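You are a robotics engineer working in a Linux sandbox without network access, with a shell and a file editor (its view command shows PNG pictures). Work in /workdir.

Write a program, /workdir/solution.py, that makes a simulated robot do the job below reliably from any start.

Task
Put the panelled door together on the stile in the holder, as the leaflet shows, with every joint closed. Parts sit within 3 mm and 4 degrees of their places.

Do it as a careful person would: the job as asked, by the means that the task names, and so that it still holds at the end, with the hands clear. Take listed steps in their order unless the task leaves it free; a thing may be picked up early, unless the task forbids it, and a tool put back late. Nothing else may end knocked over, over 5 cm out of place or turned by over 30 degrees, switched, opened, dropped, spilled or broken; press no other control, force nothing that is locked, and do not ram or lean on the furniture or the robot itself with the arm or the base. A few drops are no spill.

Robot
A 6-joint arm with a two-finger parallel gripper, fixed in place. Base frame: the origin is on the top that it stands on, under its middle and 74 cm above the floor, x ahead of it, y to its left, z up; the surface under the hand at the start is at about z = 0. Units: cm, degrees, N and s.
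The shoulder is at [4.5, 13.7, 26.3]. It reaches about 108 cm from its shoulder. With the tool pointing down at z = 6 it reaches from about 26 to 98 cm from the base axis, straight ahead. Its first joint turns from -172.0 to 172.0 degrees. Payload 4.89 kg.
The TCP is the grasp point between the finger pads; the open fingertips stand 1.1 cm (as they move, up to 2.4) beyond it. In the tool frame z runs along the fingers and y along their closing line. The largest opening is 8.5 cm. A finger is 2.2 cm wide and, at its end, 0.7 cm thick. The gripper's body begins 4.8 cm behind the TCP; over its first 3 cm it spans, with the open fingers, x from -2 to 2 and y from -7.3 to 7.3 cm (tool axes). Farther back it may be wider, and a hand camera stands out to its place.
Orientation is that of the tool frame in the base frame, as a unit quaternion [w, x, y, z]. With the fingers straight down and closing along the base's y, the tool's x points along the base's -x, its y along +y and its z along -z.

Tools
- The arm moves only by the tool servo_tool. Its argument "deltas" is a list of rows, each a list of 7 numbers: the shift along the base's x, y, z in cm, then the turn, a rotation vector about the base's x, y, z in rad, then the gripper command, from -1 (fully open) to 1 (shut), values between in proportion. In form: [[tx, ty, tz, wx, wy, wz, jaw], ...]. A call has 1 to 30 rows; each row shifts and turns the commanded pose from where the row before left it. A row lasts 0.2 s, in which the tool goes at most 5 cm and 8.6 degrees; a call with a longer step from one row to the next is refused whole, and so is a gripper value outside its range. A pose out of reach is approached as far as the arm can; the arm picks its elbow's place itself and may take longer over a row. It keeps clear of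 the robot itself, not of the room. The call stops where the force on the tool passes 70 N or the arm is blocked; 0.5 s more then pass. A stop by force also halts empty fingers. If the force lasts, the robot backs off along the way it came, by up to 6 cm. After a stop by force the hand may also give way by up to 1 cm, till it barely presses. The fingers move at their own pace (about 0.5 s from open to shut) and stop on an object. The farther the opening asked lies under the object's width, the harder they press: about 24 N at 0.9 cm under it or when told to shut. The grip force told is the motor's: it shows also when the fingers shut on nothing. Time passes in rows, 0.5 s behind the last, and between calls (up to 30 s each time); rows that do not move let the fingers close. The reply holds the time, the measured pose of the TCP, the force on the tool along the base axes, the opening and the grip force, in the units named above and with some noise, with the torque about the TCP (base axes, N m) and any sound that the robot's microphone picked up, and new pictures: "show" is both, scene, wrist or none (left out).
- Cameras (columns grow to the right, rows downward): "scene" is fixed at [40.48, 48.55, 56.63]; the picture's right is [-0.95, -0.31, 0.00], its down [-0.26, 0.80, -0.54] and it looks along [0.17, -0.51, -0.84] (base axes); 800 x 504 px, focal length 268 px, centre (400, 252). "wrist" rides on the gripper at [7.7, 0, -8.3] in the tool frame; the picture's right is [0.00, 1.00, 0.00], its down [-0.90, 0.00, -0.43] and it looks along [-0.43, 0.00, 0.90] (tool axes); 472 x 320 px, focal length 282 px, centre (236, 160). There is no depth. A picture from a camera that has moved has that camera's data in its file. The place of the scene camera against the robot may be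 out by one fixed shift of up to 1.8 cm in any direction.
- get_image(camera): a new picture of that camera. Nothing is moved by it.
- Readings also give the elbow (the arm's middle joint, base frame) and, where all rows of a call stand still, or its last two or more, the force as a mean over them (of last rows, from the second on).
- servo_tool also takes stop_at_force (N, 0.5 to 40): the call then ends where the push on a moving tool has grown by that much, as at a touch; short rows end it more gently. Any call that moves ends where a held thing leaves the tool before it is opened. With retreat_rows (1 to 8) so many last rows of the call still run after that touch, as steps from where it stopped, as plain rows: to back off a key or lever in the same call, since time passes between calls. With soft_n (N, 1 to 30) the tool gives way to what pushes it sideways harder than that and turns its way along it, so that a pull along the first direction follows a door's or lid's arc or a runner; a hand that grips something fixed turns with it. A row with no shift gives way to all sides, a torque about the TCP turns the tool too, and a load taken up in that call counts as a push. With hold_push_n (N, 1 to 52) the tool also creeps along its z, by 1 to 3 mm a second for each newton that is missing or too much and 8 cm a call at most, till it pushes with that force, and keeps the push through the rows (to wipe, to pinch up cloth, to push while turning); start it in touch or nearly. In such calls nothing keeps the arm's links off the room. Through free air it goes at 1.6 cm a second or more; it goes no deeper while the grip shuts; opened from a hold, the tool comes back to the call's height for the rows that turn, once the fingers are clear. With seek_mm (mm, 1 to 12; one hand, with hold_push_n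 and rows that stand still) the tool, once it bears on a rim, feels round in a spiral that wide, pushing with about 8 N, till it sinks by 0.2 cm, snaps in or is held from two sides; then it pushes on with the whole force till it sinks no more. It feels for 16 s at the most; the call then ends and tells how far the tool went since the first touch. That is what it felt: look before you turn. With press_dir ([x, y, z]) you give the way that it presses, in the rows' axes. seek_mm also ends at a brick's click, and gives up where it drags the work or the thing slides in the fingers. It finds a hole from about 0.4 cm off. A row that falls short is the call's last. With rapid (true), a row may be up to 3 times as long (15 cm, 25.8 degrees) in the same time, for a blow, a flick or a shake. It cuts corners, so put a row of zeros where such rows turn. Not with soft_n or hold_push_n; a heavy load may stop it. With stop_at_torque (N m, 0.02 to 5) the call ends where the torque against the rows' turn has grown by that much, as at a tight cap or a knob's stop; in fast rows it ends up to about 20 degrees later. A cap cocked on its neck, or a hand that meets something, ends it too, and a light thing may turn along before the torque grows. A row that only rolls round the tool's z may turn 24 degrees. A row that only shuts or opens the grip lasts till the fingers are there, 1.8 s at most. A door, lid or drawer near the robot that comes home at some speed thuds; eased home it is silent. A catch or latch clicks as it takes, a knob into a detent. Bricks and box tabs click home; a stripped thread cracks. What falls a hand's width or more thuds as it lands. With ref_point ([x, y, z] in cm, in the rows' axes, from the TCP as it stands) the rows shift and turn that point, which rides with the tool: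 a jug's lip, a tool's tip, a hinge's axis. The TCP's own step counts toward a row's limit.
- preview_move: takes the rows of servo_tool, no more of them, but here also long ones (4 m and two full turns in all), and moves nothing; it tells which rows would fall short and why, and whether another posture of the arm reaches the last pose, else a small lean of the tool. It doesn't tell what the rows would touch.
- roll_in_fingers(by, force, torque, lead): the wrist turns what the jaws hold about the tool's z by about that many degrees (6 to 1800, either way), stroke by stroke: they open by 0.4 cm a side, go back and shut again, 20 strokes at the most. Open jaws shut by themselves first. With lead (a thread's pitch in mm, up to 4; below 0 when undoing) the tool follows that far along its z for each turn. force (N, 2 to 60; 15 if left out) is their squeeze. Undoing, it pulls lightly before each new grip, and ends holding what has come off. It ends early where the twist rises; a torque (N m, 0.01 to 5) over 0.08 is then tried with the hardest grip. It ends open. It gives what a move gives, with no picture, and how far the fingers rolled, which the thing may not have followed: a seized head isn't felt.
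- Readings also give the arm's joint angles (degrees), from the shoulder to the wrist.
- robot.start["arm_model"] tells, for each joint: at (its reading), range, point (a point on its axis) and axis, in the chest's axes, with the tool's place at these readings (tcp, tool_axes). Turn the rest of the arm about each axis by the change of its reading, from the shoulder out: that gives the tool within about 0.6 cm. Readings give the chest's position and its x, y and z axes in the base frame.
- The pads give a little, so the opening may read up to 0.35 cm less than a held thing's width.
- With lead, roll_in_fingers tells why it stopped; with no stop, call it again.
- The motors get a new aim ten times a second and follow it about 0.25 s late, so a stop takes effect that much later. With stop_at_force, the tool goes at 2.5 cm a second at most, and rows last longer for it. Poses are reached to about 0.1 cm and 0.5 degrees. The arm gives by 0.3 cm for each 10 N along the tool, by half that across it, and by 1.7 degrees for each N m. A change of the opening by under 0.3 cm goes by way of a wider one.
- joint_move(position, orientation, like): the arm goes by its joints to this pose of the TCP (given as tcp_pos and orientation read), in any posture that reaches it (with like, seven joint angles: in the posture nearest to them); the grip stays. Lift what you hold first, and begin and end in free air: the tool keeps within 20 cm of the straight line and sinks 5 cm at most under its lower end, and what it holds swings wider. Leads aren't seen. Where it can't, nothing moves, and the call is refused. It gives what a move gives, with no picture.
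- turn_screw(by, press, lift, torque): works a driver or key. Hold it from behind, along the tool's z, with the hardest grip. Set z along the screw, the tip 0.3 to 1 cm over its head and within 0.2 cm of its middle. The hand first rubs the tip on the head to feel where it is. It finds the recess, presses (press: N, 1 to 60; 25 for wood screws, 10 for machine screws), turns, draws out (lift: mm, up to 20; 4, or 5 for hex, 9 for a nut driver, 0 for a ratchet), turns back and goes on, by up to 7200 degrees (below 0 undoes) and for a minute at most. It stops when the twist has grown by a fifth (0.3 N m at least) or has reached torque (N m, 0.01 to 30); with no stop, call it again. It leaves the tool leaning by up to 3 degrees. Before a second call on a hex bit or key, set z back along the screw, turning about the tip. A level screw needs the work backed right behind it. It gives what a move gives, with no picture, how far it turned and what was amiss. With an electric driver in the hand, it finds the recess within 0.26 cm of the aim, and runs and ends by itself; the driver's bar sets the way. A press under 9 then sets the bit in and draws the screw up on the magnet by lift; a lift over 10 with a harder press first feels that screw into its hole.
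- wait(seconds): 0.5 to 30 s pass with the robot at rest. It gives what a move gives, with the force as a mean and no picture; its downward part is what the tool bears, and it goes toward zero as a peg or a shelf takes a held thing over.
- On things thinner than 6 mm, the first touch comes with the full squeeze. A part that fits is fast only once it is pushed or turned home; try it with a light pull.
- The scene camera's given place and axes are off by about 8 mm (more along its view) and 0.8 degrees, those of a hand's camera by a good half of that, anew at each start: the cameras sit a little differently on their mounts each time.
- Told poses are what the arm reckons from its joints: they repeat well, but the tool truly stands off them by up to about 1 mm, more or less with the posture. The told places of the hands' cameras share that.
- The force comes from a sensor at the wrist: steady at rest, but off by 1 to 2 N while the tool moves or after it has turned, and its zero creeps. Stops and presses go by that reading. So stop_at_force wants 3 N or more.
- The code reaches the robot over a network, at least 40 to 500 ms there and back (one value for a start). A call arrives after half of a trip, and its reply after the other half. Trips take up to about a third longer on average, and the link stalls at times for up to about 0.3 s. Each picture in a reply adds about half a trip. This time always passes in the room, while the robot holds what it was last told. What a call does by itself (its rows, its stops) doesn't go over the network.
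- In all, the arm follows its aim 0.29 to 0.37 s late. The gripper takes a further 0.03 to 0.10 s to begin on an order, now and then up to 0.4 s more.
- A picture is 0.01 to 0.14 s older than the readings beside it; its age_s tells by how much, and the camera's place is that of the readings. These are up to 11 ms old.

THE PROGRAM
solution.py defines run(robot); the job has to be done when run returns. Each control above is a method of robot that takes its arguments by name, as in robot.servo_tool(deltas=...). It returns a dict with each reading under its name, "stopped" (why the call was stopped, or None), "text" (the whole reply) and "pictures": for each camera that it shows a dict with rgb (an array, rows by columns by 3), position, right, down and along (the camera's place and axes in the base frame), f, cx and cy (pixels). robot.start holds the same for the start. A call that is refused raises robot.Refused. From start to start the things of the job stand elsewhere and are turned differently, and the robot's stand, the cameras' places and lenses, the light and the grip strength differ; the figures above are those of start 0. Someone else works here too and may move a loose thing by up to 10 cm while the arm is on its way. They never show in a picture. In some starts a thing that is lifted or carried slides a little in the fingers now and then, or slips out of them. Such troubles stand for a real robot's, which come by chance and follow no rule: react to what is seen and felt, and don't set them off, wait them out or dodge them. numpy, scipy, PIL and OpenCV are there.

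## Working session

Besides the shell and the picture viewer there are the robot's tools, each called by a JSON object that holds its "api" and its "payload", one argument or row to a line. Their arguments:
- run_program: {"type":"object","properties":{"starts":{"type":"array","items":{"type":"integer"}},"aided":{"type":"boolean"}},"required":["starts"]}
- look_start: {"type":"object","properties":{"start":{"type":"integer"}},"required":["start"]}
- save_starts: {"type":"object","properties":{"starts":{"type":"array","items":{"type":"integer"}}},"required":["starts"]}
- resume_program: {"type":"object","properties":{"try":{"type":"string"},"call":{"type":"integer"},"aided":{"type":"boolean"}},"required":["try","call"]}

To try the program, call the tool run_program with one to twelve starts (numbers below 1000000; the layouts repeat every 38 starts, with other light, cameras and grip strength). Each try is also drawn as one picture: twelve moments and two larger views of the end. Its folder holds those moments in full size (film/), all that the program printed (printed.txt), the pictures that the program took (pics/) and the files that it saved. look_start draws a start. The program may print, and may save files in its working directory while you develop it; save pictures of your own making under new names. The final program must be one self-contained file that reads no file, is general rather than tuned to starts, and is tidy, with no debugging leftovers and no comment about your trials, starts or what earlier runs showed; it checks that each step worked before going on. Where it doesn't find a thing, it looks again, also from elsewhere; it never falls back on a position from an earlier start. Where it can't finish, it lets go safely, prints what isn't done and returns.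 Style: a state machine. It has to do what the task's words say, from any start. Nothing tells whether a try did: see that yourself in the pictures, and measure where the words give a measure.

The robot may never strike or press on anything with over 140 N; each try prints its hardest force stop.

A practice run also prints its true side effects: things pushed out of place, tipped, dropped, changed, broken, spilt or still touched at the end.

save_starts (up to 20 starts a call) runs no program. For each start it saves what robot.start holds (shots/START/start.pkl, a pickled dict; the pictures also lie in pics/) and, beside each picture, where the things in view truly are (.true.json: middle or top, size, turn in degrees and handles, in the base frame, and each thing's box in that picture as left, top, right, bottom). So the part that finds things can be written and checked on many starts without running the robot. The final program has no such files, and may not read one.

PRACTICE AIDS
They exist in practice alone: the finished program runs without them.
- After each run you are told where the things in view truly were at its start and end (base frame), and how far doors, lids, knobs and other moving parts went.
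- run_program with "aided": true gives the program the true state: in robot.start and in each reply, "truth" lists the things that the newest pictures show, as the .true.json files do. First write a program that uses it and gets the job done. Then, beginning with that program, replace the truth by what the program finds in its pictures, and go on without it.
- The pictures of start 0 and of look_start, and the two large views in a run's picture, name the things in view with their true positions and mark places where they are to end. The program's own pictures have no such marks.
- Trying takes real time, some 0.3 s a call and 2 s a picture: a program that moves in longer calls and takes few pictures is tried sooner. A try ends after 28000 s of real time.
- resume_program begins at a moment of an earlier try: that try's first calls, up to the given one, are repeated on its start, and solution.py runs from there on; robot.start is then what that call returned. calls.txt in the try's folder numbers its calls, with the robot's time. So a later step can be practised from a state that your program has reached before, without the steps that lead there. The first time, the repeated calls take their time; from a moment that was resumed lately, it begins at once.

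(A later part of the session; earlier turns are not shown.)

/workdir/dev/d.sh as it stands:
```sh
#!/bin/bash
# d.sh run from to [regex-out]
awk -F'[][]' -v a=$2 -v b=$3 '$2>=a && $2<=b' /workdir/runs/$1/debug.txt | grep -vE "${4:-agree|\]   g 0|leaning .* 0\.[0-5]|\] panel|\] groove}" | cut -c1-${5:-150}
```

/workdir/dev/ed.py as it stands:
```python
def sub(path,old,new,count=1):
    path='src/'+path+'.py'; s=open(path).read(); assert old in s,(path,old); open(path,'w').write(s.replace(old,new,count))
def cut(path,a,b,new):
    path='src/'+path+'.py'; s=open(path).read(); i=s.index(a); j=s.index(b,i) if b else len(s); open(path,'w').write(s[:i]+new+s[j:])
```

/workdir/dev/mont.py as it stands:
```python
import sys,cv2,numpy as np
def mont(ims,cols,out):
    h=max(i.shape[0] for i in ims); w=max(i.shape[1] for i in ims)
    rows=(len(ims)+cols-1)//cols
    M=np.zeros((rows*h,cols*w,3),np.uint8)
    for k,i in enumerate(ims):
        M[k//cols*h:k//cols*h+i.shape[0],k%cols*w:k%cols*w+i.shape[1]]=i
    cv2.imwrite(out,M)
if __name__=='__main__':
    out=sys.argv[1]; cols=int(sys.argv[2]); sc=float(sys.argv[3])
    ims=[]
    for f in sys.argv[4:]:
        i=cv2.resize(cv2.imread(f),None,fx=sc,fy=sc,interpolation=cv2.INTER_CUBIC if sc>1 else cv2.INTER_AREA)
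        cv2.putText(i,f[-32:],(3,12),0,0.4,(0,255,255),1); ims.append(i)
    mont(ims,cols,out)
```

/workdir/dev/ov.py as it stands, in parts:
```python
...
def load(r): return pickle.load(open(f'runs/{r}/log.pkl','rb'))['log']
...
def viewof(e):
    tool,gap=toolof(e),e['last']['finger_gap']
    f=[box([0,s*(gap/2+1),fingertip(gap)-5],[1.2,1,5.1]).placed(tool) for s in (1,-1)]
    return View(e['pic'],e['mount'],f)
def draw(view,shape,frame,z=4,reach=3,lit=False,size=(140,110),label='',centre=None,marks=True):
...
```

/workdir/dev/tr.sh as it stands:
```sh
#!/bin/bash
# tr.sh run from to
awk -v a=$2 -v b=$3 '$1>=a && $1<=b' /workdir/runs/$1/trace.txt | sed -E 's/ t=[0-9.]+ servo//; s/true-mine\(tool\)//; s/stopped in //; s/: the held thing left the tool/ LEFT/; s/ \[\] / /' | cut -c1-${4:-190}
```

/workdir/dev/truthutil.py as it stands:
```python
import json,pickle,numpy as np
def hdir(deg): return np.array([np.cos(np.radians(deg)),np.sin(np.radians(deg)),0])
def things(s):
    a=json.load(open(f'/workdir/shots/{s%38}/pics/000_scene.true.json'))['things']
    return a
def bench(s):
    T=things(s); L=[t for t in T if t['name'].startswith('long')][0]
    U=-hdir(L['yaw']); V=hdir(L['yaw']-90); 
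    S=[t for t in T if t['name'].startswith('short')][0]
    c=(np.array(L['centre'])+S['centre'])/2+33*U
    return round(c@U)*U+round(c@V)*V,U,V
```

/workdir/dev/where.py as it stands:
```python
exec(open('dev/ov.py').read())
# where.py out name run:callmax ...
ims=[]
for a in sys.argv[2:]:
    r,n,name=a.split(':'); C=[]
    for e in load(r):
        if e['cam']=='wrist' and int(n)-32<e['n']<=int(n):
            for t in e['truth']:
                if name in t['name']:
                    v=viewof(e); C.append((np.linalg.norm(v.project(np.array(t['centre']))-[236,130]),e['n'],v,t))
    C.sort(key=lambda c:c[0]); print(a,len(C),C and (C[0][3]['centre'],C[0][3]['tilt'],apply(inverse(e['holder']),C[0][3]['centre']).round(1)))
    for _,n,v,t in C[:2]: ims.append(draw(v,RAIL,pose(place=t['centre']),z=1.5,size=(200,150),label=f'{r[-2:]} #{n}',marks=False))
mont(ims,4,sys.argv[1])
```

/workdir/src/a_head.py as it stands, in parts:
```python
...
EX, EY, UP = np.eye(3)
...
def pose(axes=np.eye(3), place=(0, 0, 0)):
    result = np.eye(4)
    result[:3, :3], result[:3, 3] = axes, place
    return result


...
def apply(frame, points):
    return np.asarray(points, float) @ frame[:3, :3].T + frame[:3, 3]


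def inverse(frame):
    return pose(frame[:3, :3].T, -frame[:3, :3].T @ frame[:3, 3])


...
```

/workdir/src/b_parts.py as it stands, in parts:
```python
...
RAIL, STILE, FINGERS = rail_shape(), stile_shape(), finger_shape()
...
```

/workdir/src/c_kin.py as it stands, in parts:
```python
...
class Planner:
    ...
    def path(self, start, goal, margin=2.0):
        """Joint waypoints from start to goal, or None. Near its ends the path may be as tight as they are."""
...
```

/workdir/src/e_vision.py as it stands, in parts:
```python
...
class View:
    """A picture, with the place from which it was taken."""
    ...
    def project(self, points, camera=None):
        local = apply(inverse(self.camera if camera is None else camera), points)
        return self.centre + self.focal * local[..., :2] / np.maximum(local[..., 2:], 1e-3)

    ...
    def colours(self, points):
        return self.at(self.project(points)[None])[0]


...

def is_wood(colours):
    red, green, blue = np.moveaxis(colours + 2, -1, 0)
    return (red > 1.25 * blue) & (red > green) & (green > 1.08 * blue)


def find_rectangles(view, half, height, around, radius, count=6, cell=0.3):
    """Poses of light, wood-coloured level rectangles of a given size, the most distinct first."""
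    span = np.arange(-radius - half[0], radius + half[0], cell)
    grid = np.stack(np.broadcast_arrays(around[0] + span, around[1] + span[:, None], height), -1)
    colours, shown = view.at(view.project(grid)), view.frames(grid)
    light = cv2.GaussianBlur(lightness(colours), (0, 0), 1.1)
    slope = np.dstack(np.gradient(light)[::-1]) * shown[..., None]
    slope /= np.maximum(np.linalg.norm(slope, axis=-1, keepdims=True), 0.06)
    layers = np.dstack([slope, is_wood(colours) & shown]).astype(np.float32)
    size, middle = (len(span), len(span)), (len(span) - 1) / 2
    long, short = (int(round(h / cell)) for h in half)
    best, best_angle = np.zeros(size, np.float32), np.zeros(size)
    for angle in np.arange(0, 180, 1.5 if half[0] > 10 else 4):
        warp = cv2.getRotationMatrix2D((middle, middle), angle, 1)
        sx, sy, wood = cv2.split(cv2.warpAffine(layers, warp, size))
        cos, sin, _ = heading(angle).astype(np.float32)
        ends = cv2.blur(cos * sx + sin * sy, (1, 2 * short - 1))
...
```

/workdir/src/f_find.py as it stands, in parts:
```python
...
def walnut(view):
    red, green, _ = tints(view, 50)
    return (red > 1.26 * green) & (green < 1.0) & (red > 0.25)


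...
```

View /workdir/view/a.png

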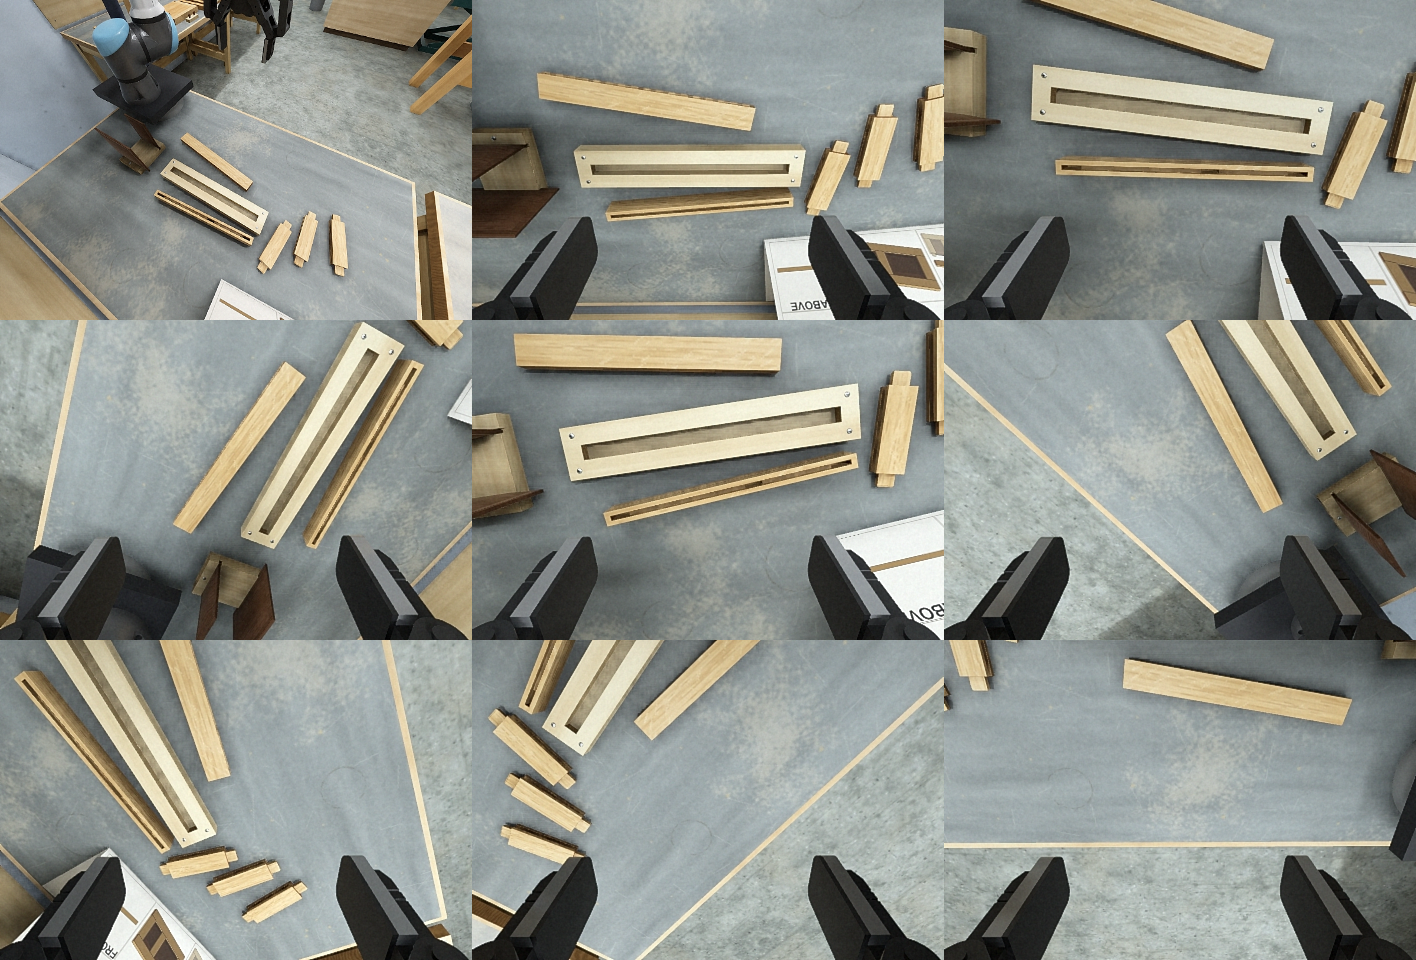

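```bash
cd /workdir && cat > dev/t_col.py <<'E'
exec(open('dev/ov.py').read())
import os
rows=[]
for d in sorted(glob.glob('runs/0[34]*_start*')):
    r=os.path.basename(d)
    if r[:3] not in ('032','040','043','046'): continue
    s=int(r.split('start')[1]); L=load(r); c,U,V=tu.bench(s)
    e=[e for e in L if e['cam']=='wrist'][0]; v=viewof(e)
    P=np.array([c+u*U+w*V+3*UP for u in np.linspace(-15,15,15) for w in (-2.3,2.3)])
    col=np.median(v.colours(P),0); med=np.median(v.rgb[::4,::4],(0,1))
    f=find_rectangles(v,(20,3.6),3,c,15,count=1)
    rows.append((round(col[0]/col[2],2),r,col.round(),med.round(),(col/med/(col/med)[1]).round(2),round(f[0][0],2) if f else None))
for r in sorted(rows,key=lambda r:r[0]): print(*r)
E
python3 dev/t_col.py
```

```text
1.24 046_start35 [179. 165. 145.] [111. 113. 115.] [1.1  1.   0.86] 0.62
1.25 046_start28 [230. 220. 184.] [142. 149. 143.] [1.09 1.   0.87] 0.5
1.29 040_start7 [255. 242. 197.] [140. 136. 125.] [1.02 1.   0.89] 0.73
1.3 032_start7 [254. 241. 195.] [139. 136. 125.] [1.03 1.   0.88] 0.73
1.31 046_start37 [173. 162. 133.] [101. 108. 106.] [1.15 1.   0.84] 0.85
1.32 046_start31 [203. 189. 154.] [135. 136. 128.] [1.09 1.   0.87] 0.75
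1.33 040_start21 [213. 202. 160.] [125. 133. 124.] [1.12 1.   0.85] 0.84
1.34 046_start29 [254. 230. 190.] [150. 140. 128.] [1.03 1.   0.9 ] 0.8
1.36 032_start13 [210. 191. 155.] [131. 132. 127.] [1.1  1.   0.84] 0.87
1.37 032_start14 [202. 185. 148.] [105. 104.  98.] [1.09 1.   0.85] 0.91
1.37 043_start23 [192. 173. 140.] [123. 121. 114.] [1.09 1.   0.86] 0.94
1.38 043_start24 [217. 202. 158.] [106. 109.  99.] [1.1  1.   0.86] 0.96
1.4 032_start4 [202. 187. 145.] [130. 134. 125.] [1.12 1.   0.83] 0.83
1.4 046_start34 [206. 184. 147.] [104. 102.  94.] [1.1  1.   0.87] 0.99
1.41 040_start16 [163. 150. 115.] [100. 106.  98.] [1.15 1.   0.83] 0.96
1.42 046_start30 [218. 197. 154.] [111. 109.  98.] [1.09 1.   0.87] 0.97
1.43 040_start22 [236. 209. 164.] [123. 116. 102.] [1.06 1.   0.89] 0.99
1.44 043_start22 [236. 209. 164.] [123. 115. 102.] [1.06 1.   0.89] 0.99
1.45 032_start12 [198. 176. 137.] [100.  97.  87.] [1.09 1.   0.87] 0.98
1.47 032_start6 [177. 153. 121.] [111. 108. 100.] [1.12 1.   0.85] 0.97
1.49 032_start10 [249. 220. 167.] [153. 150. 134.] [1.11 1.   0.85] 0.84
1.49 043_start25 [224. 197. 150.] [118. 112.  99.] [1.08 1.   0.86] 0.83
1.5 032_start3 [210. 185. 140.] [117. 110.  98.] [1.07 1.   0.85] 0.74
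1.5 046_start27 [238. 205. 158.] [157. 146. 131.] [1.08 1.   0.86] 0.96
1.51 040_start3 [211. 185. 140.] [116. 110.  97.] [1.08 1.   0.85] 0.75
1.51 043_start26 [236. 203. 156.] [149. 144. 129.] [1.12 1.   0.86] 0.87
1.51 046_start32 [157. 139. 104.] [120. 122. 112.] [1.15 1.   0.81] 0.98
1.52 032_start8 [192. 171. 126.] [97. 94. 81.] [1.09 1.   0.86] 0.97
1.52 040_start19 [221. 188. 146.] [140. 129. 119.] [1.08 1.   0.84] 0.99
1.52 040_start20 [228. 198. 150.] [117. 110.  99.] [1.09 1.   0.84] 0.99
1.52 043_start20 [228. 198. 150.] [117. 110.  99.] [1.09 1.   0.84] 0.99
1.54 032_start2 [180. 158. 117.] [136. 134. 122.] [1.12 1.   0.81] 0.98
1.54 046_start33 [200. 174. 130.] [121. 117. 104.] [1.11 1.   0.84] 0.96
1.55 040_start15 [207. 178. 133.] [111. 101.  89.] [1.06 1.   0.85] 0.99
1.56 032_start5 [183. 156. 117.] [121. 115. 105.] [1.11 1.   0.82] 0.98
1.56 040_start18 [226. 201. 145.] [120. 113.  92.] [1.06 1.   0.89] 0.95
1.56 043_start18 [225. 200. 144.] [119. 113.  91.] [1.07 1.   0.9 ] 0.96
1.57 040_start17 [201. 172. 128.] [125. 118. 104.] [1.1  1.   0.84] 0.99
1.61 032_start11 [204. 180. 127.] [103.  96.  80.] [1.06 1.   0.85] 0.99
1.61 040_start11 [204. 179. 127.] [103.  96.  80.] [1.06 1.   0.85] 0.99
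1.62 043_start36 [185. 157. 114.] [113. 108.  92.] [1.13 1.   0.85] 0.96
1.64 040_start36 [183. 156. 112.] [112. 107.  91.] [1.12 1.   0.84] 0.96
```

```bash
cd /workdir && python3 - <<'E'
exec(open('dev/ed.py').read())
cut('e_vision','def is_wood(colours):','def find_rectangles','''def is_wood(view, colours):
    """Which colours are warmer than the usual one of the picture, which is the bench's."""
    red, _, blue = np.median(view.rgb[::4, ::4], axis=(0, 1))
    return colours[..., 0] > min(1.06 * red / blue, 1.2) * colours[..., 2] + 2


''')
sub('e_vision','is_wood(colours) & shown','is_wood(view, colours) & shown')
E
python3 dev/t_col.py | awk '{print $NF}' | tr '\n' ' '; cat dev/t_scene.py dev/truthutil.py; ls shots | wc -l
```

```text
0.99 0.99 0.79 0.8 0.98 0.92 0.99 0.84 0.99 0.96 0.99 0.98 0.9 0.99 0.99 0.98 0.99 0.99 0.98 0.97 0.88 0.83 0.74 0.97 0.76 0.92 0.99 0.97 0.99 0.99 0.99 0.99 0.97 0.99 0.98 0.95 0.96 0.99 0.99 0.99 0.97 0.97 import sys,time; sys.path[:0]=['dev','.']
from solution import *
from truthutil import *
for s in range(38):
    d=pickle.load(open(f'shots/{s}/start.pkl','rb')); h,U,V=bench(s)
    K=Kinematics(d); q=np.delete(d['arm_model']['at'],2); T=K.chain(q)[0][0]
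    v=View(d['pictures']['scene']); c=v.on_plane(v.centre,0); t=time.time()
    F=find_rectangles(v,(20,3.6),3,c,45,cell=.5)
    print(s,(T[:3,3]-d['tcp_pos']).round(2),np.abs(K.solve(T)-q).max().round(3),'aim',round((c-h)@U),round((c-h)@V),[(round(a,2),round(float(np.linalg.norm(f[:2,3]-h[:2])),1)) for a,f in F[:4]],round(time.time()-t,1))
import json,pickle,numpy as np
def hdir(deg): return np.array([np.cos(np.radians(deg)),np.sin(np.radians(deg)),0])
def things(s):
    a=json.load(open(f'/workdir/shots/{s%38}/pics/000_scene.true.json'))['things']
    return a
def bench(s):
    T=things(s); L=[t for t in T if t['name'].startswith('long')][0]
    U=-hdir(L['yaw']); V=hdir(L['yaw']-90); 
    S=[t for t in T if t['name'].startswith('short')][0]
    c=(np.array(L['centre'])+S['centre'])/2+33*U
    return round(c@U)*U+round(c@V)*V,U,V
38
```

{"api": "save_starts", "payload": {
  "starts": [500,501,502,503,504,505,506,507,508,509,510,511,512,513,514,515,516,517,518,519]
}}

```text
shots/500: start.pkl, pics/000_scene.true.json, pics/000_wrist.true.json
shots/501: start.pkl, pics/000_scene.true.json, pics/000_wrist.true.json
shots/502: start.pkl, pics/000_scene.true.json, pics/000_wrist.true.json
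shots/503: start.pkl, pics/000_scene.true.json, pics/000_wrist.true.json
shots/504: start.pkl, pics/000_scene.true.json, pics/000_wrist.true.json
shots/505: start.pkl, pics/000_scene.true.json, pics/000_wrist.true.json
shots/506: start.pkl, pics/000_scene.true.json, pics/000_wrist.true.json
shots/507: start.pkl, pics/000_scene.true.json, pics/000_wrist.true.json
shots/508: start.pkl, pics/000_scene.true.json, pics/000_wrist.true.json
shots/509: start.pkl, pics/000_scene.true.json, pics/000_wrist.true.json
shots/510: start.pkl, pics/000_scene.true.json, pics/000_wrist.true.json
shots/511: start.pkl, pics/000_scene.true.json, pics/000_wrist.true.json
shots/512: start.pkl, pics/000_scene.true.json, pics/000_wrist.true.json
shots/513: start.pkl, pics/000_scene.true.json, pics/000_wrist.true.json
shots/514: start.pkl, pics/000_scene.true.json, pics/000_wrist.true.json
shots/515: start.pkl, pics/000_scene.true.json, pics/000_wrist.true.json
shots/516: start.pkl, pics/000_scene.true.json, pics/000_wrist.true.json
shots/517: start.pkl, pics/000_scene.true.json, pics/000_wrist.true.json
shots/518: start.pkl, pics/000_scene.true.json, pics/000_wrist.true.json
shots/519: start.pkl, pics/000_scene.true.json, pics/000_wrist.true.json
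```

{"api": "save_starts", "payload": {
  "starts": [520,521,522,523,524,525,526,527,528,529,530,531,532,533,534,535,536,537,538,539]
}}

```text
shots/520: start.pkl, pics/000_scene.true.json, pics/000_wrist.true.json
shots/521: start.pkl, pics/000_scene.true.json, pics/000_wrist.true.json
shots/522: start.pkl, pics/000_scene.true.json, pics/000_wrist.true.json
shots/523: start.pkl, pics/000_scene.true.json, pics/000_wrist.true.json
shots/524: start.pkl, pics/000_scene.true.json, pics/000_wrist.true.json
shots/525: start.pkl, pics/000_scene.true.json, pics/000_wrist.true.json
shots/526: start.pkl, pics/000_scene.true.json, pics/000_wrist.true.json
shots/527: start.pkl, pics/000_scene.true.json, pics/000_wrist.true.json
shots/528: start.pkl, pics/000_scene.true.json, pics/000_wrist.true.json
shots/529: start.pkl, pics/000_scene.true.json, pics/000_wrist.true.json
shots/530: start.pkl, pics/000_scene.true.json, pics/000_wrist.true.json
shots/531: start.pkl, pics/000_scene.true.json, pics/000_wrist.true.json
shots/532: start.pkl, pics/000_scene.true.json, pics/000_wrist.true.json
shots/533: start.pkl, pics/000_scene.true.json, pics/000_wrist.true.json
shots/534: start.pkl, pics/000_scene.true.json, pics/000_wrist.true.json
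shots/535: start.pkl, pics/000_scene.true.json, pics/000_wrist.true.json
shots/536: start.pkl, pics/000_scene.true.json, pics/000_wrist.true.json
shots/537: start.pkl, pics/000_scene.true.json, pics/000_wrist.true.json
shots/538: start.pkl, pics/000_scene.true.json, pics/000_wrist.true.json
shots/539: start.pkl, pics/000_scene.true.json, pics/000_wrist.true.json
```

{"api": "save_starts", "payload": {
  "starts": [540,541,542,543,544,545,546,547,548,549,550,551,552,553,554,555,556,557,558,559]
}}

```text
shots/540: start.pkl, pics/000_scene.true.json, pics/000_wrist.true.json
shots/541: start.pkl, pics/000_scene.true.json, pics/000_wrist.true.json
shots/542: start.pkl, pics/000_scene.true.json, pics/000_wrist.true.json
shots/543: start.pkl, pics/000_scene.true.json, pics/000_wrist.true.json
shots/544: start.pkl, pics/000_scene.true.json, pics/000_wrist.true.json
shots/545: start.pkl, pics/000_scene.true.json, pics/000_wrist.true.json
shots/546: start.pkl, pics/000_scene.true.json, pics/000_wrist.true.json
shots/547: start.pkl, pics/000_scene.true.json, pics/000_wrist.true.json
shots/548: start.pkl, pics/000_scene.true.json, pics/000_wrist.true.json
shots/549: start.pkl, pics/000_scene.true.json, pics/000_wrist.true.json
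shots/550: start.pkl, pics/000_scene.true.json, pics/000_wrist.true.json
shots/551: start.pkl, pics/000_scene.true.json, pics/000_wrist.true.json
shots/552: start.pkl, pics/000_scene.true.json, pics/000_wrist.true.json
shots/553: start.pkl, pics/000_scene.true.json, pics/000_wrist.true.json
shots/554: start.pkl, pics/000_scene.true.json, pics/000_wrist.true.json
shots/555: start.pkl, pics/000_scene.true.json, pics/000_wrist.true.json
shots/556: start.pkl, pics/000_scene.true.json, pics/000_wrist.true.json
shots/557: start.pkl, pics/000_scene.true.json, pics/000_wrist.true.json
shots/558: start.pkl, pics/000_scene.true.json, pics/000_wrist.true.json
shots/559: start.pkl, pics/000_scene.true.json, pics/000_wrist.true.json
```

{"api": "save_starts", "payload": {
  "starts": [560,561,562,563,564,565,566,567,568,569,570,571,572,573,574,575,576,577,578,579]
}}

```text
shots/560: start.pkl, pics/000_scene.true.json, pics/000_wrist.true.json
shots/561: start.pkl, pics/000_scene.true.json, pics/000_wrist.true.json
shots/562: start.pkl, pics/000_scene.true.json, pics/000_wrist.true.json
shots/563: start.pkl, pics/000_scene.true.json, pics/000_wrist.true.json
shots/564: start.pkl, pics/000_scene.true.json, pics/000_wrist.true.json
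shots/565: start.pkl, pics/000_scene.true.json, pics/000_wrist.true.json
shots/566: start.pkl, pics/000_scene.true.json, pics/000_wrist.true.json
shots/567: start.pkl, pics/000_scene.true.json, pics/000_wrist.true.json
shots/568: start.pkl, pics/000_scene.true.json, pics/000_wrist.true.json
shots/569: start.pkl, pics/000_scene.true.json, pics/000_wrist.true.json
shots/570: start.pkl, pics/000_scene.true.json, pics/000_wrist.true.json
shots/571: start.pkl, pics/000_scene.true.json, pics/000_wrist.true.json
shots/572: start.pkl, pics/000_scene.true.json, pics/000_wrist.true.json
shots/573: start.pkl, pics/000_scene.true.json, pics/000_wrist.true.json
shots/574: start.pkl, pics/000_scene.true.json, pics/000_wrist.true.json
shots/575: start.pkl, pics/000_scene.true.json, pics/000_wrist.true.json
shots/576: start.pkl, pics/000_scene.true.json, pics/000_wrist.true.json
shots/577: start.pkl, pics/000_scene.true.json, pics/000_wrist.true.json
shots/578: start.pkl, pics/000_scene.true.json, pics/000_wrist.true.json
shots/579: start.pkl, pics/000_scene.true.json, pics/000_wrist.true.json
```

{"api": "save_starts", "payload": {
  "starts": [580,581,582,583,584,585,586,587,588,589,590,591,592,593,594,595,596,597,598,599]
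}}

```text
shots/580: start.pkl, pics/000_scene.true.json, pics/000_wrist.true.json
shots/581: start.pkl, pics/000_scene.true.json, pics/000_wrist.true.json
shots/582: start.pkl, pics/000_scene.true.json, pics/000_wrist.true.json
shots/583: start.pkl, pics/000_scene.true.json, pics/000_wrist.true.json
shots/584: start.pkl, pics/000_scene.true.json, pics/000_wrist.true.json
shots/585: start.pkl, pics/000_scene.true.json, pics/000_wrist.true.json
shots/586: start.pkl, pics/000_scene.true.json, pics/000_wrist.true.json
shots/587: start.pkl, pics/000_scene.true.json, pics/000_wrist.true.json
shots/588: start.pkl, pics/000_scene.true.json, pics/000_wrist.true.json
shots/589: start.pkl, pics/000_scene.true.json, pics/000_wrist.true.json
shots/590: start.pkl, pics/000_scene.true.json, pics/000_wrist.true.json
shots/591: start.pkl, pics/000_scene.true.json, pics/000_wrist.true.json
shots/592: start.pkl, pics/000_scene.true.json, pics/000_wrist.true.json
shots/593: start.pkl, pics/000_scene.true.json, pics/000_wrist.true.json
shots/594: start.pkl, pics/000_scene.true.json, pics/000_wrist.true.json
shots/595: start.pkl, pics/000_scene.true.json, pics/000_wrist.true.json
shots/596: start.pkl, pics/000_scene.true.json, pics/000_wrist.true.json
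shots/597: start.pkl, pics/000_scene.true.json, pics/000_wrist.true.json
shots/598: start.pkl, pics/000_scene.true.json, pics/000_wrist.true.json
shots/599: start.pkl, pics/000_scene.true.json, pics/000_wrist.true.json
```

```bash
cd /workdir && cat > dev/t_cams.py <<'E'
exec(open('dev/ov.py').read())
rows=[]
for s in [*range(38),*range(500,600)]:
    d=pickle.load(open(f'shots/{s}/start.pkl','rb')); v=View(d['pictures']['wrist']); rgb=v.rgb
    med=np.median(rgb[:200],(0,1)); g=rgb.mean(-1)
    noise=np.median(np.abs(g-cv2.medianBlur(g.astype(np.float32),3))[:200]); 
    lap=np.abs(cv2.Sobel(g,cv2.CV_32F,1,0,ksize=1))[230:,:]; wide=np.abs(cv2.Sobel(cv2.GaussianBlur(g,(0,0),2),cv2.CV_32F,1,0,ksize=1))[230:,:]
    sharp=np.median(lap.max(1)/wide.max(1))
    rows.append((s,med[0]/med[2],med[1]/np.sqrt(med[0]*med[2]),med[1],noise,sharp,(rgb[...,0]>253).mean(),v.focal))
R=np.array(rows)
for k,n in enumerate(['r/b','g','bright','noise','sharp','sat','f'],1):
    o=R[np.argsort(R[:,k])]; print(n,[(int(a[0]),round(a[k],2)) for a in o[:4].tolist()],round(np.median(R[:,k]),2),[(int(a[0]),round(a[k],2)) for a in o[-4:].tolist()])
bad=[]
for s in [*range(38),*range(500,600)]:
    d=pickle.load(open(f'shots/{s}/start.pkl','rb')); v=View(d['pictures']['scene']); h,U,V=tu.bench(s)
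    F=find_rectangles(v,(20,3.6),3,np.zeros(3),80,count=1,cell=.5)
    if not F or F[0][0]<0.6 or np.linalg.norm(F[0][1][:2,3]-h[:2])>6: bad.append((s,F and round(F[0][0],2),F and round(float(np.linalg.norm(F[0][1][:2,3]-h[:2])))))
print(bad)
E
python3 dev/t_cams.py
```

```text
r/b [(528, 0.94), (545, 0.96), (527, 0.96), (28, 0.96)] 1.12 [(556, 1.31), (520, 1.32), (564, 1.37), (575, 1.43)]
g [(35, 1.0), (589, 1.0), (579, 1.0), (539, 1.0)] 1.04 [(564, 1.08), (575, 1.08), (560, 1.08), (586, 1.11)]
bright [(577, 85.0), (584, 93.0), (560, 94.0), (509, 97.0)] 129.0 [(26, 175.0), (4, 179.0), (539, 180.0), (595, 192.0)]
noise [(566, 0.0), (14, 0.33), (18, 0.33), (29, 0.33)] 0.67 [(546, 1.0), (545, 1.0), (528, 1.0), (526, 1.0)]
sharp [(34, 1.92), (566, 1.99), (511, 2.04), (574, 2.09)] 2.93 [(582, 3.62), (575, 3.75), (560, 3.76), (521, 3.83)]
sat [(3, 0.0), (5, 0.0), (6, 0.0), (15, 0.0)] 0.0 [(10, 0.09), (519, 0.1), (26, 0.11), (7, 0.16)]
f [(0, 282.2), (1, 282.2), (2, 282.2), (3, 282.2)] 282.2 [(596, 282.2), (597, 282.2), (598, 282.2), (599, 282.2)]
[(30, 0.84, 7), (33, 0.59, 1), (502, 0.51, 1), (519, 0.45, 1), (532, 0.57, 10), (535, 0.51, 18), (566, 0.56, 1), (574, 0.56, 12), (579, 0.54, 3)]
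```

```bash
cd /workdir && for s in 18 23 26 36 20 22 24; do echo "-- $s"; grep -E 'injected|TROUBLE' runs/043_start$s/debug.txt | cut -c1-70 | uniq -f1 | head -9 | tr '\n' ';'; echo; done; cat dev/t_surv.py dev/mont.py
```

```text
-- 18
[45] EVENT injected drop at [8.07,12.04,13.32] 0.0;[46] TROUBLE the stile slipped out of the fingers;[157] TROUBLE the arm does not reach its pose;[223] TROUBLE the fingers did not close on the stile;[380] EVENT injected drop at [26.21,3.66,16.86] 0.0;[381] TROUBLE the rail slipped out of the fingers;[597] EVENT injected drop at [-32.96,-4.72,14.3] 1.39;[598] TROUBLE the held thing left the tool;[730] TROUBLE the short panel slipped out of the fingers;
-- 23
[75] EVENT injected drop at [15.16,1.06,15.37] 0.0;[76] TROUBLE the rail slipped out of the fingers;[409] EVENT injected drop at [-10.39,0.01,33.43] 0.0;[410] TROUBLE the short panel slipped out of the fingers;[462] TROUBLE the short panel was not found;[975] TROUBLE the arm does not reach its pose;[1003] TROUBLE the arm cannot get at the short panel;[1037] TROUBLE the arm does not reach its pose;
-- 26
[165] TROUBLE the fingers did not close on the rail;[193] EVENT injected drop at [16.41,1.73,18.71] 0.0;[194] TROUBLE the rail slipped out of the fingers;[395] EVENT injected drop at [-7.82,-12.02,29.95] 0.0;[396] TROUBLE the short panel slipped out of the fingers;[450] TROUBLE the short panel was not found;[963] TROUBLE the arm does not reach its pose;
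-- 36
[73] EVENT injected drop at [24.89,-4.21,12.59] 0.0;[74] TROUBLE the rail slipped out of the fingers;[409] EVENT injected drop at [-28.17,2.64,29.9] 0.0;[410] TROUBLE the short panel slipped out of the fingers;[443] TROUBLE the fingers did not close on the short panel;[573] TROUBLE the arm does not reach its pose;
-- 20
[44] EVENT injected drop at [-9.56,-14.06,12.17] 0.0;[45] TROUBLE the stile slipped out of the fingers;[203] EVENT injected drop at [25.22,-0.89,7.42] 0.0;[204] TROUBLE the rail slipped out of the fingers;[415] EVENT injected drop at [-20.51,-7.35,20.72] 0.0;[416] TROUBLE the short panel slipped out of the fingers;[528] TROUBLE stopped in row 3: the held thing left the tool; the comm;
-- 22
[46] EVENT injected drop at [-5.2,-5.64,15.64] 0.0;[47] TROUBLE the stile slipped out of the fingers;[89] TROUBLE stopped in row 4: the force on the tool changed by as muc;[283] TROUBLE the arm does not reach its pose;[336] EVENT injected drop at [33.75,1.48,16.42] 0.0;[337] TROUBLE the rail slipped out of the fingers;[358] TROUBLE the arm does not reach its pose;
-- 24
[45] EVENT injected drop at [-2.16,-3.8,11.99] 0.0;[46] TROUBLE the stile slipped out of the fingers;[131] TROUBLE the arm does not reach its pose;[201] TROUBLE stopped in row 11: the force on the tool changed by as m;
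exec(open('dev/ov.py').read())
import time
class R:
    def __init__(s,run): s.start=pickle.load(open(f'runs/{run}/log.pkl','rb'))['start']
def resurvey(run,a,b,mount=None):
    """replays a survey on the logged patch views"""
    job=Job(R(run)); _restore(job,pickle.load(open(f'runs/{run}/snap.pkl','rb'))[a]); L=[e for e in load(run) if a<e['n']<=b and e['cam']=='wrist']
    if mount: job.bench.holder=mount[1]
    for e in L: e['mount']=mount[0] if mount else e['mount']
    P=[e for e in L if e['pic']['position'][2]>48]; it=iter(P)
    job.hand.look=lambda *a:(lambda e:e and viewof(e))(next(it,None))
    def rack():
        job.bench.loose=[copy.copy(p) if p.shape in PANELS and not p.lies_flat else p for p in job.bench.loose]
    job.surveyor.look_in_rack=rack; t0=time.time(); job.surveyor.survey()
    T={(t['name'][:8],tuple(np.round(t['centre'],1).tolist()),t['yaw'],t['tilt']) for e in P for t in e['truth'] if 'leaf' not in t['name'] and t['centre'][2]<8}
    print('TRUE',sorted(T),'%.0fs'%(time.time()-t0)); return job,P
if __name__=='__main__':
    resurvey(sys.argv[1],int(sys.argv[2]),int(sys.argv[3]),pickle.load(open('/tmp/m20.pkl','rb')) if sys.argv[1]=='040_start20' else None)
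import sys,cv2,numpy as np
def mont(ims,cols,out):
    h=max(i.shape[0] for i in ims); w=max(i.shape[1] for i in ims)
    rows=(len(ims)+cols-1)//cols
    M=np.zeros((rows*h,cols*w,3),np.uint8)
    for k,i in enumerate(ims):
        M[k//cols*h:k//cols*h+i.shape[0],k%cols*w:k%cols*w+i.shape[1]]=i
    cv2.imwrite(out,M)
if __name__=='__main__':
    out=sys.argv[1]; cols=int(sys.argv[2]); sc=float(sys.argv[3])
    ims=[]
    for f in sys.argv[4:]:
        i=cv2.resize(cv2.imread(f),None,fx=sc,fy=sc,interpolation=cv2.INTER_CUBIC if sc>1 else cv2.INTER_AREA)
        cv2.putText(i,f[-32:],(3,12),0,0.4,(0,255,255),1); ims.append(i)
    mont(ims,cols,out)
```

```bash
cd /workdir && cat > dev/t_wal.py <<'E'
exec(open('dev/ov.py').read())
ims=[]
for a in sys.argv[1:]:
    r,n,name=a.split(':'); C=[]
    for e in load(r):
        if e['cam']=='wrist' and int(n)-42<e['n']<=int(n):
            for t in e['truth']:
                if name in t['name']:
                    v=viewof(e); C.append((np.linalg.norm(v.project(np.array(t['centre']))-[236,130]),e['n'],v,t))
    C.sort(key=lambda c:c[0]); print(a,len(C),C and (C[0][3]['tilt'],apply(inverse(e['holder']),C[0][3]['centre']).round(1)))
    for _,n,v,t in C[:2]:
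        v=copy.copy(v); m=walnut(v).astype(np.uint8); v.rgb=v.rgb.copy(); v.rgb[(m-cv2.erode(m,np.ones((3,3))))>0]=(0,255,0)
        ims.append(draw(v,RAIL,pose(place=t['centre']),z=1.7,size=(200,150),label=f'{r[-2:]} #{n}',marks=False))
mont(ims,4,'view/a.png')
E
python3 dev/t_wal.py 043_start18:765:short 043_start23:455:short 043_start26:440:short 043_start36:435:short 043_start20:450:short 043_start25:1378:short; dev/tr.sh 043_start26 958 963; dev/tr.sh 043_start36 565 573; grep -E '^\[(5[5-7][0-9])\]' runs/043_start36/debug.txt | grep -v agree | cut -c1-150 | tail -8
```

```text
043_start18:765:short 15 (90, array([ 11.9, -19.8,   5. ]))
043_start23:455:short 19 (32, array([-9.8,  3.7,  5.9]))
043_start26:440:short 19 (90, array([  1.6, -27.1,   0.7]))
043_start36:435:short 10 (103, array([-31.9,  12.7,   1.9]))
043_start20:450:short 12 (90, array([-14.2, -15.4,   0.7]))
043_start25:1378:short 13 (90, array([-32.4,   3.9,   3.5]))
958 get_image {'camera': 'wrist'}
959 17 p=[24.82,-17.03,29.74] F=[-2.1,-0.5,-2.0] M=[0.21,-0.32,-0.1] g=8.51/0.1  
960 get_image {'camera': 'wrist'}
961 4 p=[24.82,-17.02,29.73] F=[-1.9,-0.6,-1.6] M=[0.2,-0.28,-0.1] g=0.0/25.2  
962 12 p=[40.74,5.07,37.25] F=[0.1,-0.2,-0.6] M=[0.03,-0.01,-0.01] g=0.0/25.0  
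963 2 p=[40.74,5.05,37.25] F=[-0.3,-0.5,-0.4] M=[0.07,-0.06,-0.01] g=0.0/25.3  
565 get_image {'camera': 'wrist'}
566 24 p=[15.02,-5.54,44.03] F=[2.3,2.2,-2.7] M=[-0.23,0.36,0.13] g=8.51/0.0  
567 get_image {'camera': 'wrist'}
568 14 p=[33.41,-23.98,44.04] F=[1.9,3.9,-4.2] M=[-0.69,0.05,-0.16] g=8.51/0.1  
569 get_image {'camera': 'wrist'}
570 4 p=[33.41,-23.98,44.04] F=[2.3,3.6,-4.2] M=[-0.65,0.09,-0.19] g=5.5/0.0  
571 30 p=[42.91,-33.58,21.37] F=[-0.8,-0.2,0.4] M=[0.04,-0.11,-0.04] g=5.5/0.0  
572 19 p=[44.4,-35.66,8.36] F=[0.3,0.1,0.1] M=[-0.01,0.06,0.02] g=5.5/0.2  
573 4 p=[44.41,-35.65,4.27] F=[0.1,0.3,0.6] M=[-0.06,0.06,-0.01] g=5.5/0.0  
[569] fallen short panel 2 0.64 [5.7,69.46,-0.24] [0.15,0.72,0.67]
[569] parts ('stile', [37.1, -8.3, 0.9]) ('short panel', [50.8, -27.8, 0.6])
[569] == choose short panel
[569] == scoop short panel
[569] backstop [50.3,-29.05,0.63] 1.35
[573] TROUBLE the arm does not reach its pose
[573] == recover short panel
[575] == survey short panel
```

View /workdir/view/a.png

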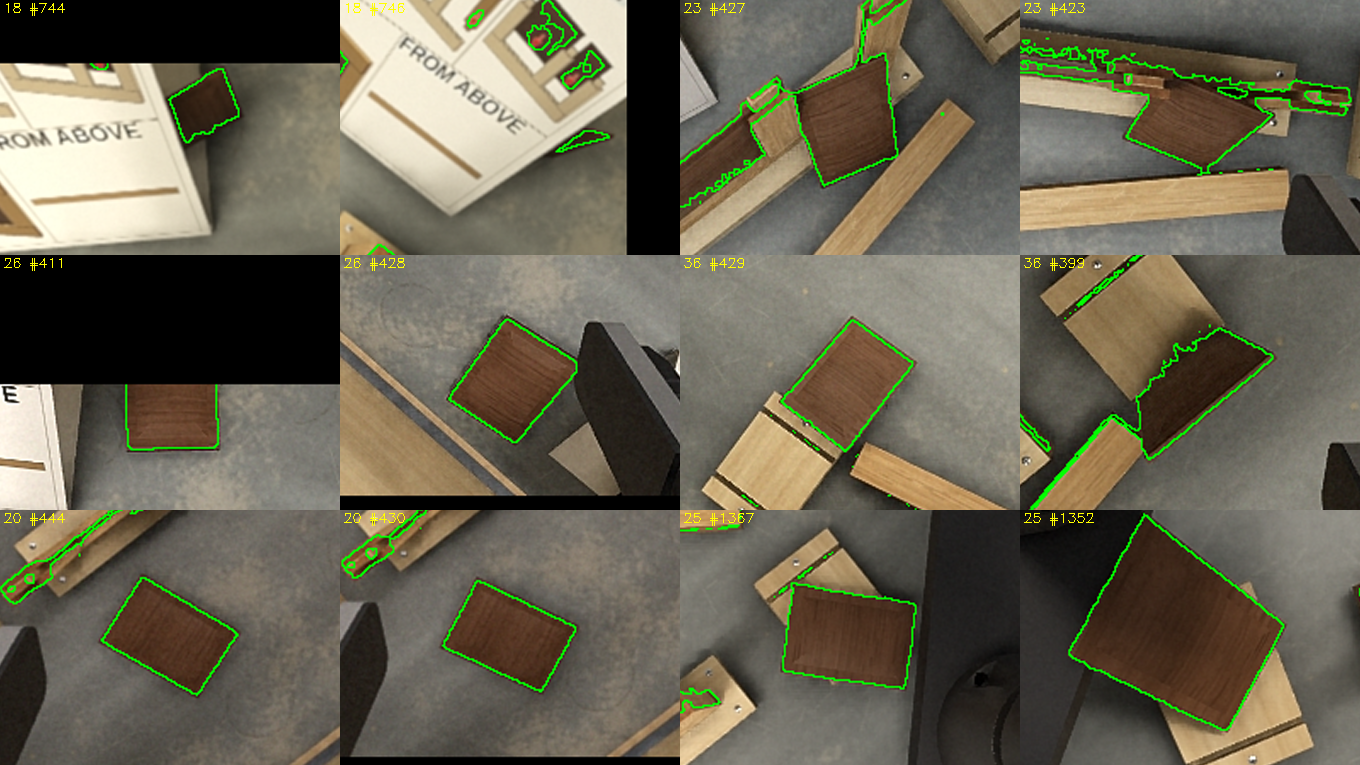

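```bash
cd /workdir && python3 - <<'E'
exec(open('dev/ov.py').read())
for r in ('043_start26','043_start36'):
    print([(e['n'],round(float(e['pic']['position'][2]),2)) for e in load(r) if e['cam']=='wrist' and 48<e['pic']['position'][2]<52 and 400<e['n']<965][::5 if '26' in r else 1][:36])
E
grep -E '^\[(9[0-6][0-9])\]' runs/043_start26/debug.txt | grep -vE 'agree|fallen|panel long|panel short' | cut -c1-150 | tail -14; dev/tr.sh 043_start26 900 910 150
```

```text
[(411, 49.95), (482, 49.7), (584, 49.63), (671, 49.53), (742, 49.45), (844, 49.14), (931, 48.92)]
[(423, 49.94), (456, 49.99), (489, 49.97), (522, 49.97), (555, 49.88), (578, 49.82), (593, 49.84), (608, 49.77), (623, 49.74), (638, 49.74), (653, 49.84), (669, 49.99), (671, 49.92), (680, 49.91), (695, 49.89), (710, 49.83), (725, 49.8)]
[900] parts ('stile', [34.8, 15.5, 1.0])
[900] == choose short panel
[908] == feel_for_part short panel
[917] press 0 -1.6 0.0
[918] TROUBLE the short panel was not found
[918] == recover short panel
[920] == survey short panel
[952] parts ('stile', [34.8, 15.5, 1.0])
[952] == choose short panel
[960] == feel_for_part short panel
[963] TROUBLE the arm does not reach its pose
[963] == recover short panel
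[965] == survey short panel
900 get_image {'camera': 'wrist'}
901 8 p=[23.33,-12.43,30.17] F=[0.1,-1.3,-1.1] M=[0.21,0.04,0.02] g=8.51/0.1  
902 get_image {'camera': 'wrist'}
903 13 p=[24.14,-16.27,29.47] F=[-2.5,-0.8,-1.0] M=[0.19,-0.33,-0.12] g=8.51/0.1  
904 get_image {'camera': 'wrist'}
905 15 p=[22.72,-10.57,30.82] F=[1.0,-1.4,-1.6] M=[0.21,0.16,0.0] g=8.51/0.0  
906 get_image {'camera': 'wrist'}
907 17 p=[24.87,-17.04,29.93] F=[-1.7,-0.7,-1.6] M=[0.19,-0.25,-0.08] g=8.51/0.0  
908 get_image {'camera': 'wrist'}
909 4 p=[24.87,-17.03,29.92] F=[-2.1,-1.1,-1.1] M=[0.21,-0.28,-0.09] g=0.0/26.8  
910 12 p=[40.75,5.15,37.39] F=[0.1,-0.6,-0.1] M=[0.09,0.01,0.0] g=0.0/26.7  
```

```bash
cd /workdir && dev/d.sh 043_start24 46 330 'agree|\]   g |leaning .* 0\.[0-5]|\] panel|\] groove|look at|== (choose|survey)|fallen' 200 | head -40; dev/tr.sh 043_start24 126 131 250; dev/d.sh 043_start22 47 135 'agree|\]   g |leaning .* 0\.[0-5]|\] panel|\] groove|look at|== (choose|survey)|fallen' 200 | head -20;  dev/tr.sh 043_start22 85 90 150; python3 dev/where.py view/a.png 043_start24:75:stile 043_start24:240:stile 043_start22:80:stile 043_start18:70:stile
```

```text
[46] TROUBLE the stile slipped out of the fingers
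[46] == recover first stile
[75] leaning stile 7 1.0 [18.45,39.99,0.98] [-0.01,1.0,0.01]
[75] parts ('long panel', [34.5, 14.0, 8.5]) ('short panel', [25.5, 14.1, 8.5]) ('rail', [28.4, 71.8, 1.0]) ('rail', [24.0, 81.1, 1.0]) ('rail', [26.9, 92.0, 1.0]) ('stile', [18.5, 39.9, 1.0])
[78] mortise 0.25 [0.3,-0.95,-0.0]
[80] == upend first stile
[89] gripped 4.02
[99] == take first stile 1.36 1.0 1.0 [-0.71,0,-0.71]
[108] gripped 1.99
[110] == join first stile
[114] hover 0 off [-1.78,0.56,5.23] [-0.34,4.48,-0.25] true [-1.57,0.61,5.73] 6
[117] crept 1 off [-1.63,0.46,5.23] [-0.56,4.19,-0.16] true [-1.47,0.51,5.73] 6
[120] wiped 0 off [-1.33,-0.27,4.22] [-0.47,3.86,0.07] true [-1.36,-0.29,5.83] 3
[121] wall 0 off [-1.27,-0.29,4.06] [-0.5,3.83,-0.01] true [-1.26,-0.29,5.83] 2
[122] level 0 off [-1.31,-0.32,3.67] [-1.08,0.05,0.06] true [-1.46,-0.29,5.83] 4
[126] seat 1 off [-1.23,-0.34,3.57] [-1.37,0.49,0.0] true [-1.36,-0.29,5.83] 4
[128] == press first stile
[131] TROUBLE the arm does not reach its pose
[131] == recover first stile
[160] leaning stile 6 1.0 [28.54,44.39,-0.27] [-0.09,0.97,0.22]
[160] parts ('long panel', [34.5, 14.0, 8.5]) ('short panel', [25.5, 14.1, 8.5]) ('rail', [28.4, 71.8, 1.0]) ('rail', [24.0, 81.1, 1.0]) ('rail', [26.9, 92.0, 1.0])
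[160] == press first stile
[163] TROUBLE the arm does not reach its pose
[163] == recover first stile
[192] parts ('long panel', [34.5, 14.0, 8.5]) ('short panel', [25.5, 14.1, 8.5]) ('rail', [28.4, 71.8, 1.0]) ('rail', [24.0, 81.1, 1.0]) ('rail', [26.9, 92.0, 1.0])
[192] == press first stile
[198] press 0 1.87 0.0
[201] TROUBLE stopped in row 11: the force on the tool changed by as much as was asked; the commanded pose now lies on the row's line, as far along as the tool got
[201] == recover first stile
[230] parts ('long panel', [34.5, 14.0, 8.5]) ('short panel', [25.5, 14.1, 8.5]) ('rail', [28.4, 71.8, 1.0]) ('rail', [24.0, 81.1, 1.0]) ('rail', [26.9, 92.0, 1.0])
[230] == press first stile
[236] press 0 1.75 0.0
[239] TROUBLE stopped in row 11: the force on the tool changed by as much as was asked; the commanded pose now lies on the row's line, as far along as the tool got
[239] == recover first stile
[268] leaning stile 5 0.95 [34.98,45.15,5.18] [0,0.03,1.0]
[268] parts ('long panel', [34.5, 14.0, 8.5]) ('short panel', [25.5, 14.1, 8.5]) ('rail', [28.4, 71.8, 1.0]) ('rail', [24.0, 81.1, 1.0]) ('rail', [26.9, 92.0, 1.0])
[268] == press first stile
[274] press 0 1.75 0.0
[277] TROUBLE stopped in row 11: the force on the tool changed by as much as was asked; the commanded pose now lies on the row's line, as far along as the tool got
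[277] == recover first stile
126 8 [2] p=[30.29,46.74,9.42] F=[-0.1,-0.2,0.3] M=[-0.01,-0.02,-0.02] g=1.99/39.8  =[1.7,-0.0,-1.5] y-90.0 t4 z[6.0,12.0]
127 4 p=[30.29,46.74,9.42] F=[0.0,-0.1,-0.1] M=[0.0,-0.01,-0.02] g=3.16/0.1  
128 6 p=[30.21,50.24,12.95] F=[-0.3,-0.2,-1.1] M=[-0.1,-0.05,0.0] g=3.16/0.1  
129 4 p=[30.21,50.24,12.95] F=[0.0,-0.7,-0.6] M=[-0.16,-0.08,-0.01] g=2.03/39.6  
130 13 p=[29.99,47.13,12.64] F=[-5.9,1.6,21.4] M=[-0.31,-0.14,0.0] g=1.99/39.2  
131 2 p=[30.01,47.11,12.62] F=[-5.0,1.5,21.2] M=[-0.29,-0.14,-0.02] g=1.99/39.9  
[47] TROUBLE the stile slipped out of the fingers
[47] == recover first stile
[77] leaning stile 5 1.0 [44.21,-16.55,0.88] [0,1.0,0.01]
[77] leaning stile 5 0.62 [56.75,-31.33,2.93] [-0.2,0.97,-0.13]
[77] parts ('long panel', [13.9, -34.5, 8.4]) ('short panel', [13.9, -25.4, 8.4]) ('rail', [71.5, -30.4, 0.9]) ('rail', [80.5, -26.4, 0.9]) ('rail', [87.2, -19.8, 0.9]) ('stile', [44.2, -16.5, 0.9])
[79] mortise 0.62 [-0.98,-0.17,-0.0]
[81] == upend first stile
[89] TROUBLE stopped in row 4: the force on the tool changed by as much as was asked; the commanded pose now lies on the row's line, as far along as the tool got
[89] == recover first stile
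[120] leaning stile 5 1.0 [44.21,-16.54,0.88] [0,1.0,0.0]
[120] leaning stile 5 1.0 [44.21,-16.54,0.88] [0,1.0,0.0]
[120] leaning stile 5 0.93 [40.26,-38.91,4.23] [0.13,0.02,0.99]
[120] parts ('long panel', [13.9, -34.5, 8.4]) ('short panel', [13.9, -25.4, 8.4]) ('rail', [71.5, -30.4, 0.9]) ('rail', [80.5, -26.4, 0.9]) ('rail', [87.2, -19.8, 0.9]) ('stile', [44.2, -16.6, 0.9]) 
[120] == rearrange first stile
[128] gripped 1.99
85 4 p=[43.35,-16.63,10.18] F=[0.7,-0.5,0.2] M=[0.03,0.09,0.1] g=5.04/0.1  
86 5 p=[43.34,-16.67,5.32] F=[0.8,3.6,5.4] M=[-0.18,0.13,0.05] g=4.96/0.0  
87 2 p=[43.27,-16.66,5.16] F=[2.6,7.9,11.1] M=[-0.63,0.25,0.12] g=4.88/0.0  
88 2 p=[43.28,-16.74,5.02] F=[2.0,9.3,11.9] M=[-0.69,0.25,0.02] g=4.85/0.0  
89 9 [6] p=[43.26,-16.64,4.87] F=[-0.8,-0.5,4.7] M=[-0.26,0.01,-0.02] g=5.07/1.3 ['row 4: force'] 
90 4 p=[43.23,-16.51,4.97] F=[0.5,5.4,6.1] M=[-0.32,0.01,-0.02] g=5.97/0.1  
043_start24:75:stile 26 ([35.0, 45.1, 4.8], 10, array([-1.9, -5. ,  4.8]))
043_start24:240:stile 22 ([35.0, 45.2, 5.0], 0, array([-1.8, -5. ,  5. ]))
043_start22:80:stile 28 ([44.3, -16.6, 1.0], 90, array([-2.6, 13.3,  1.1]))
043_start18:70:stile 20 ([34.2, 8.5, 1.0], 90, array([-6.8, 11.7,  1. ]))
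```

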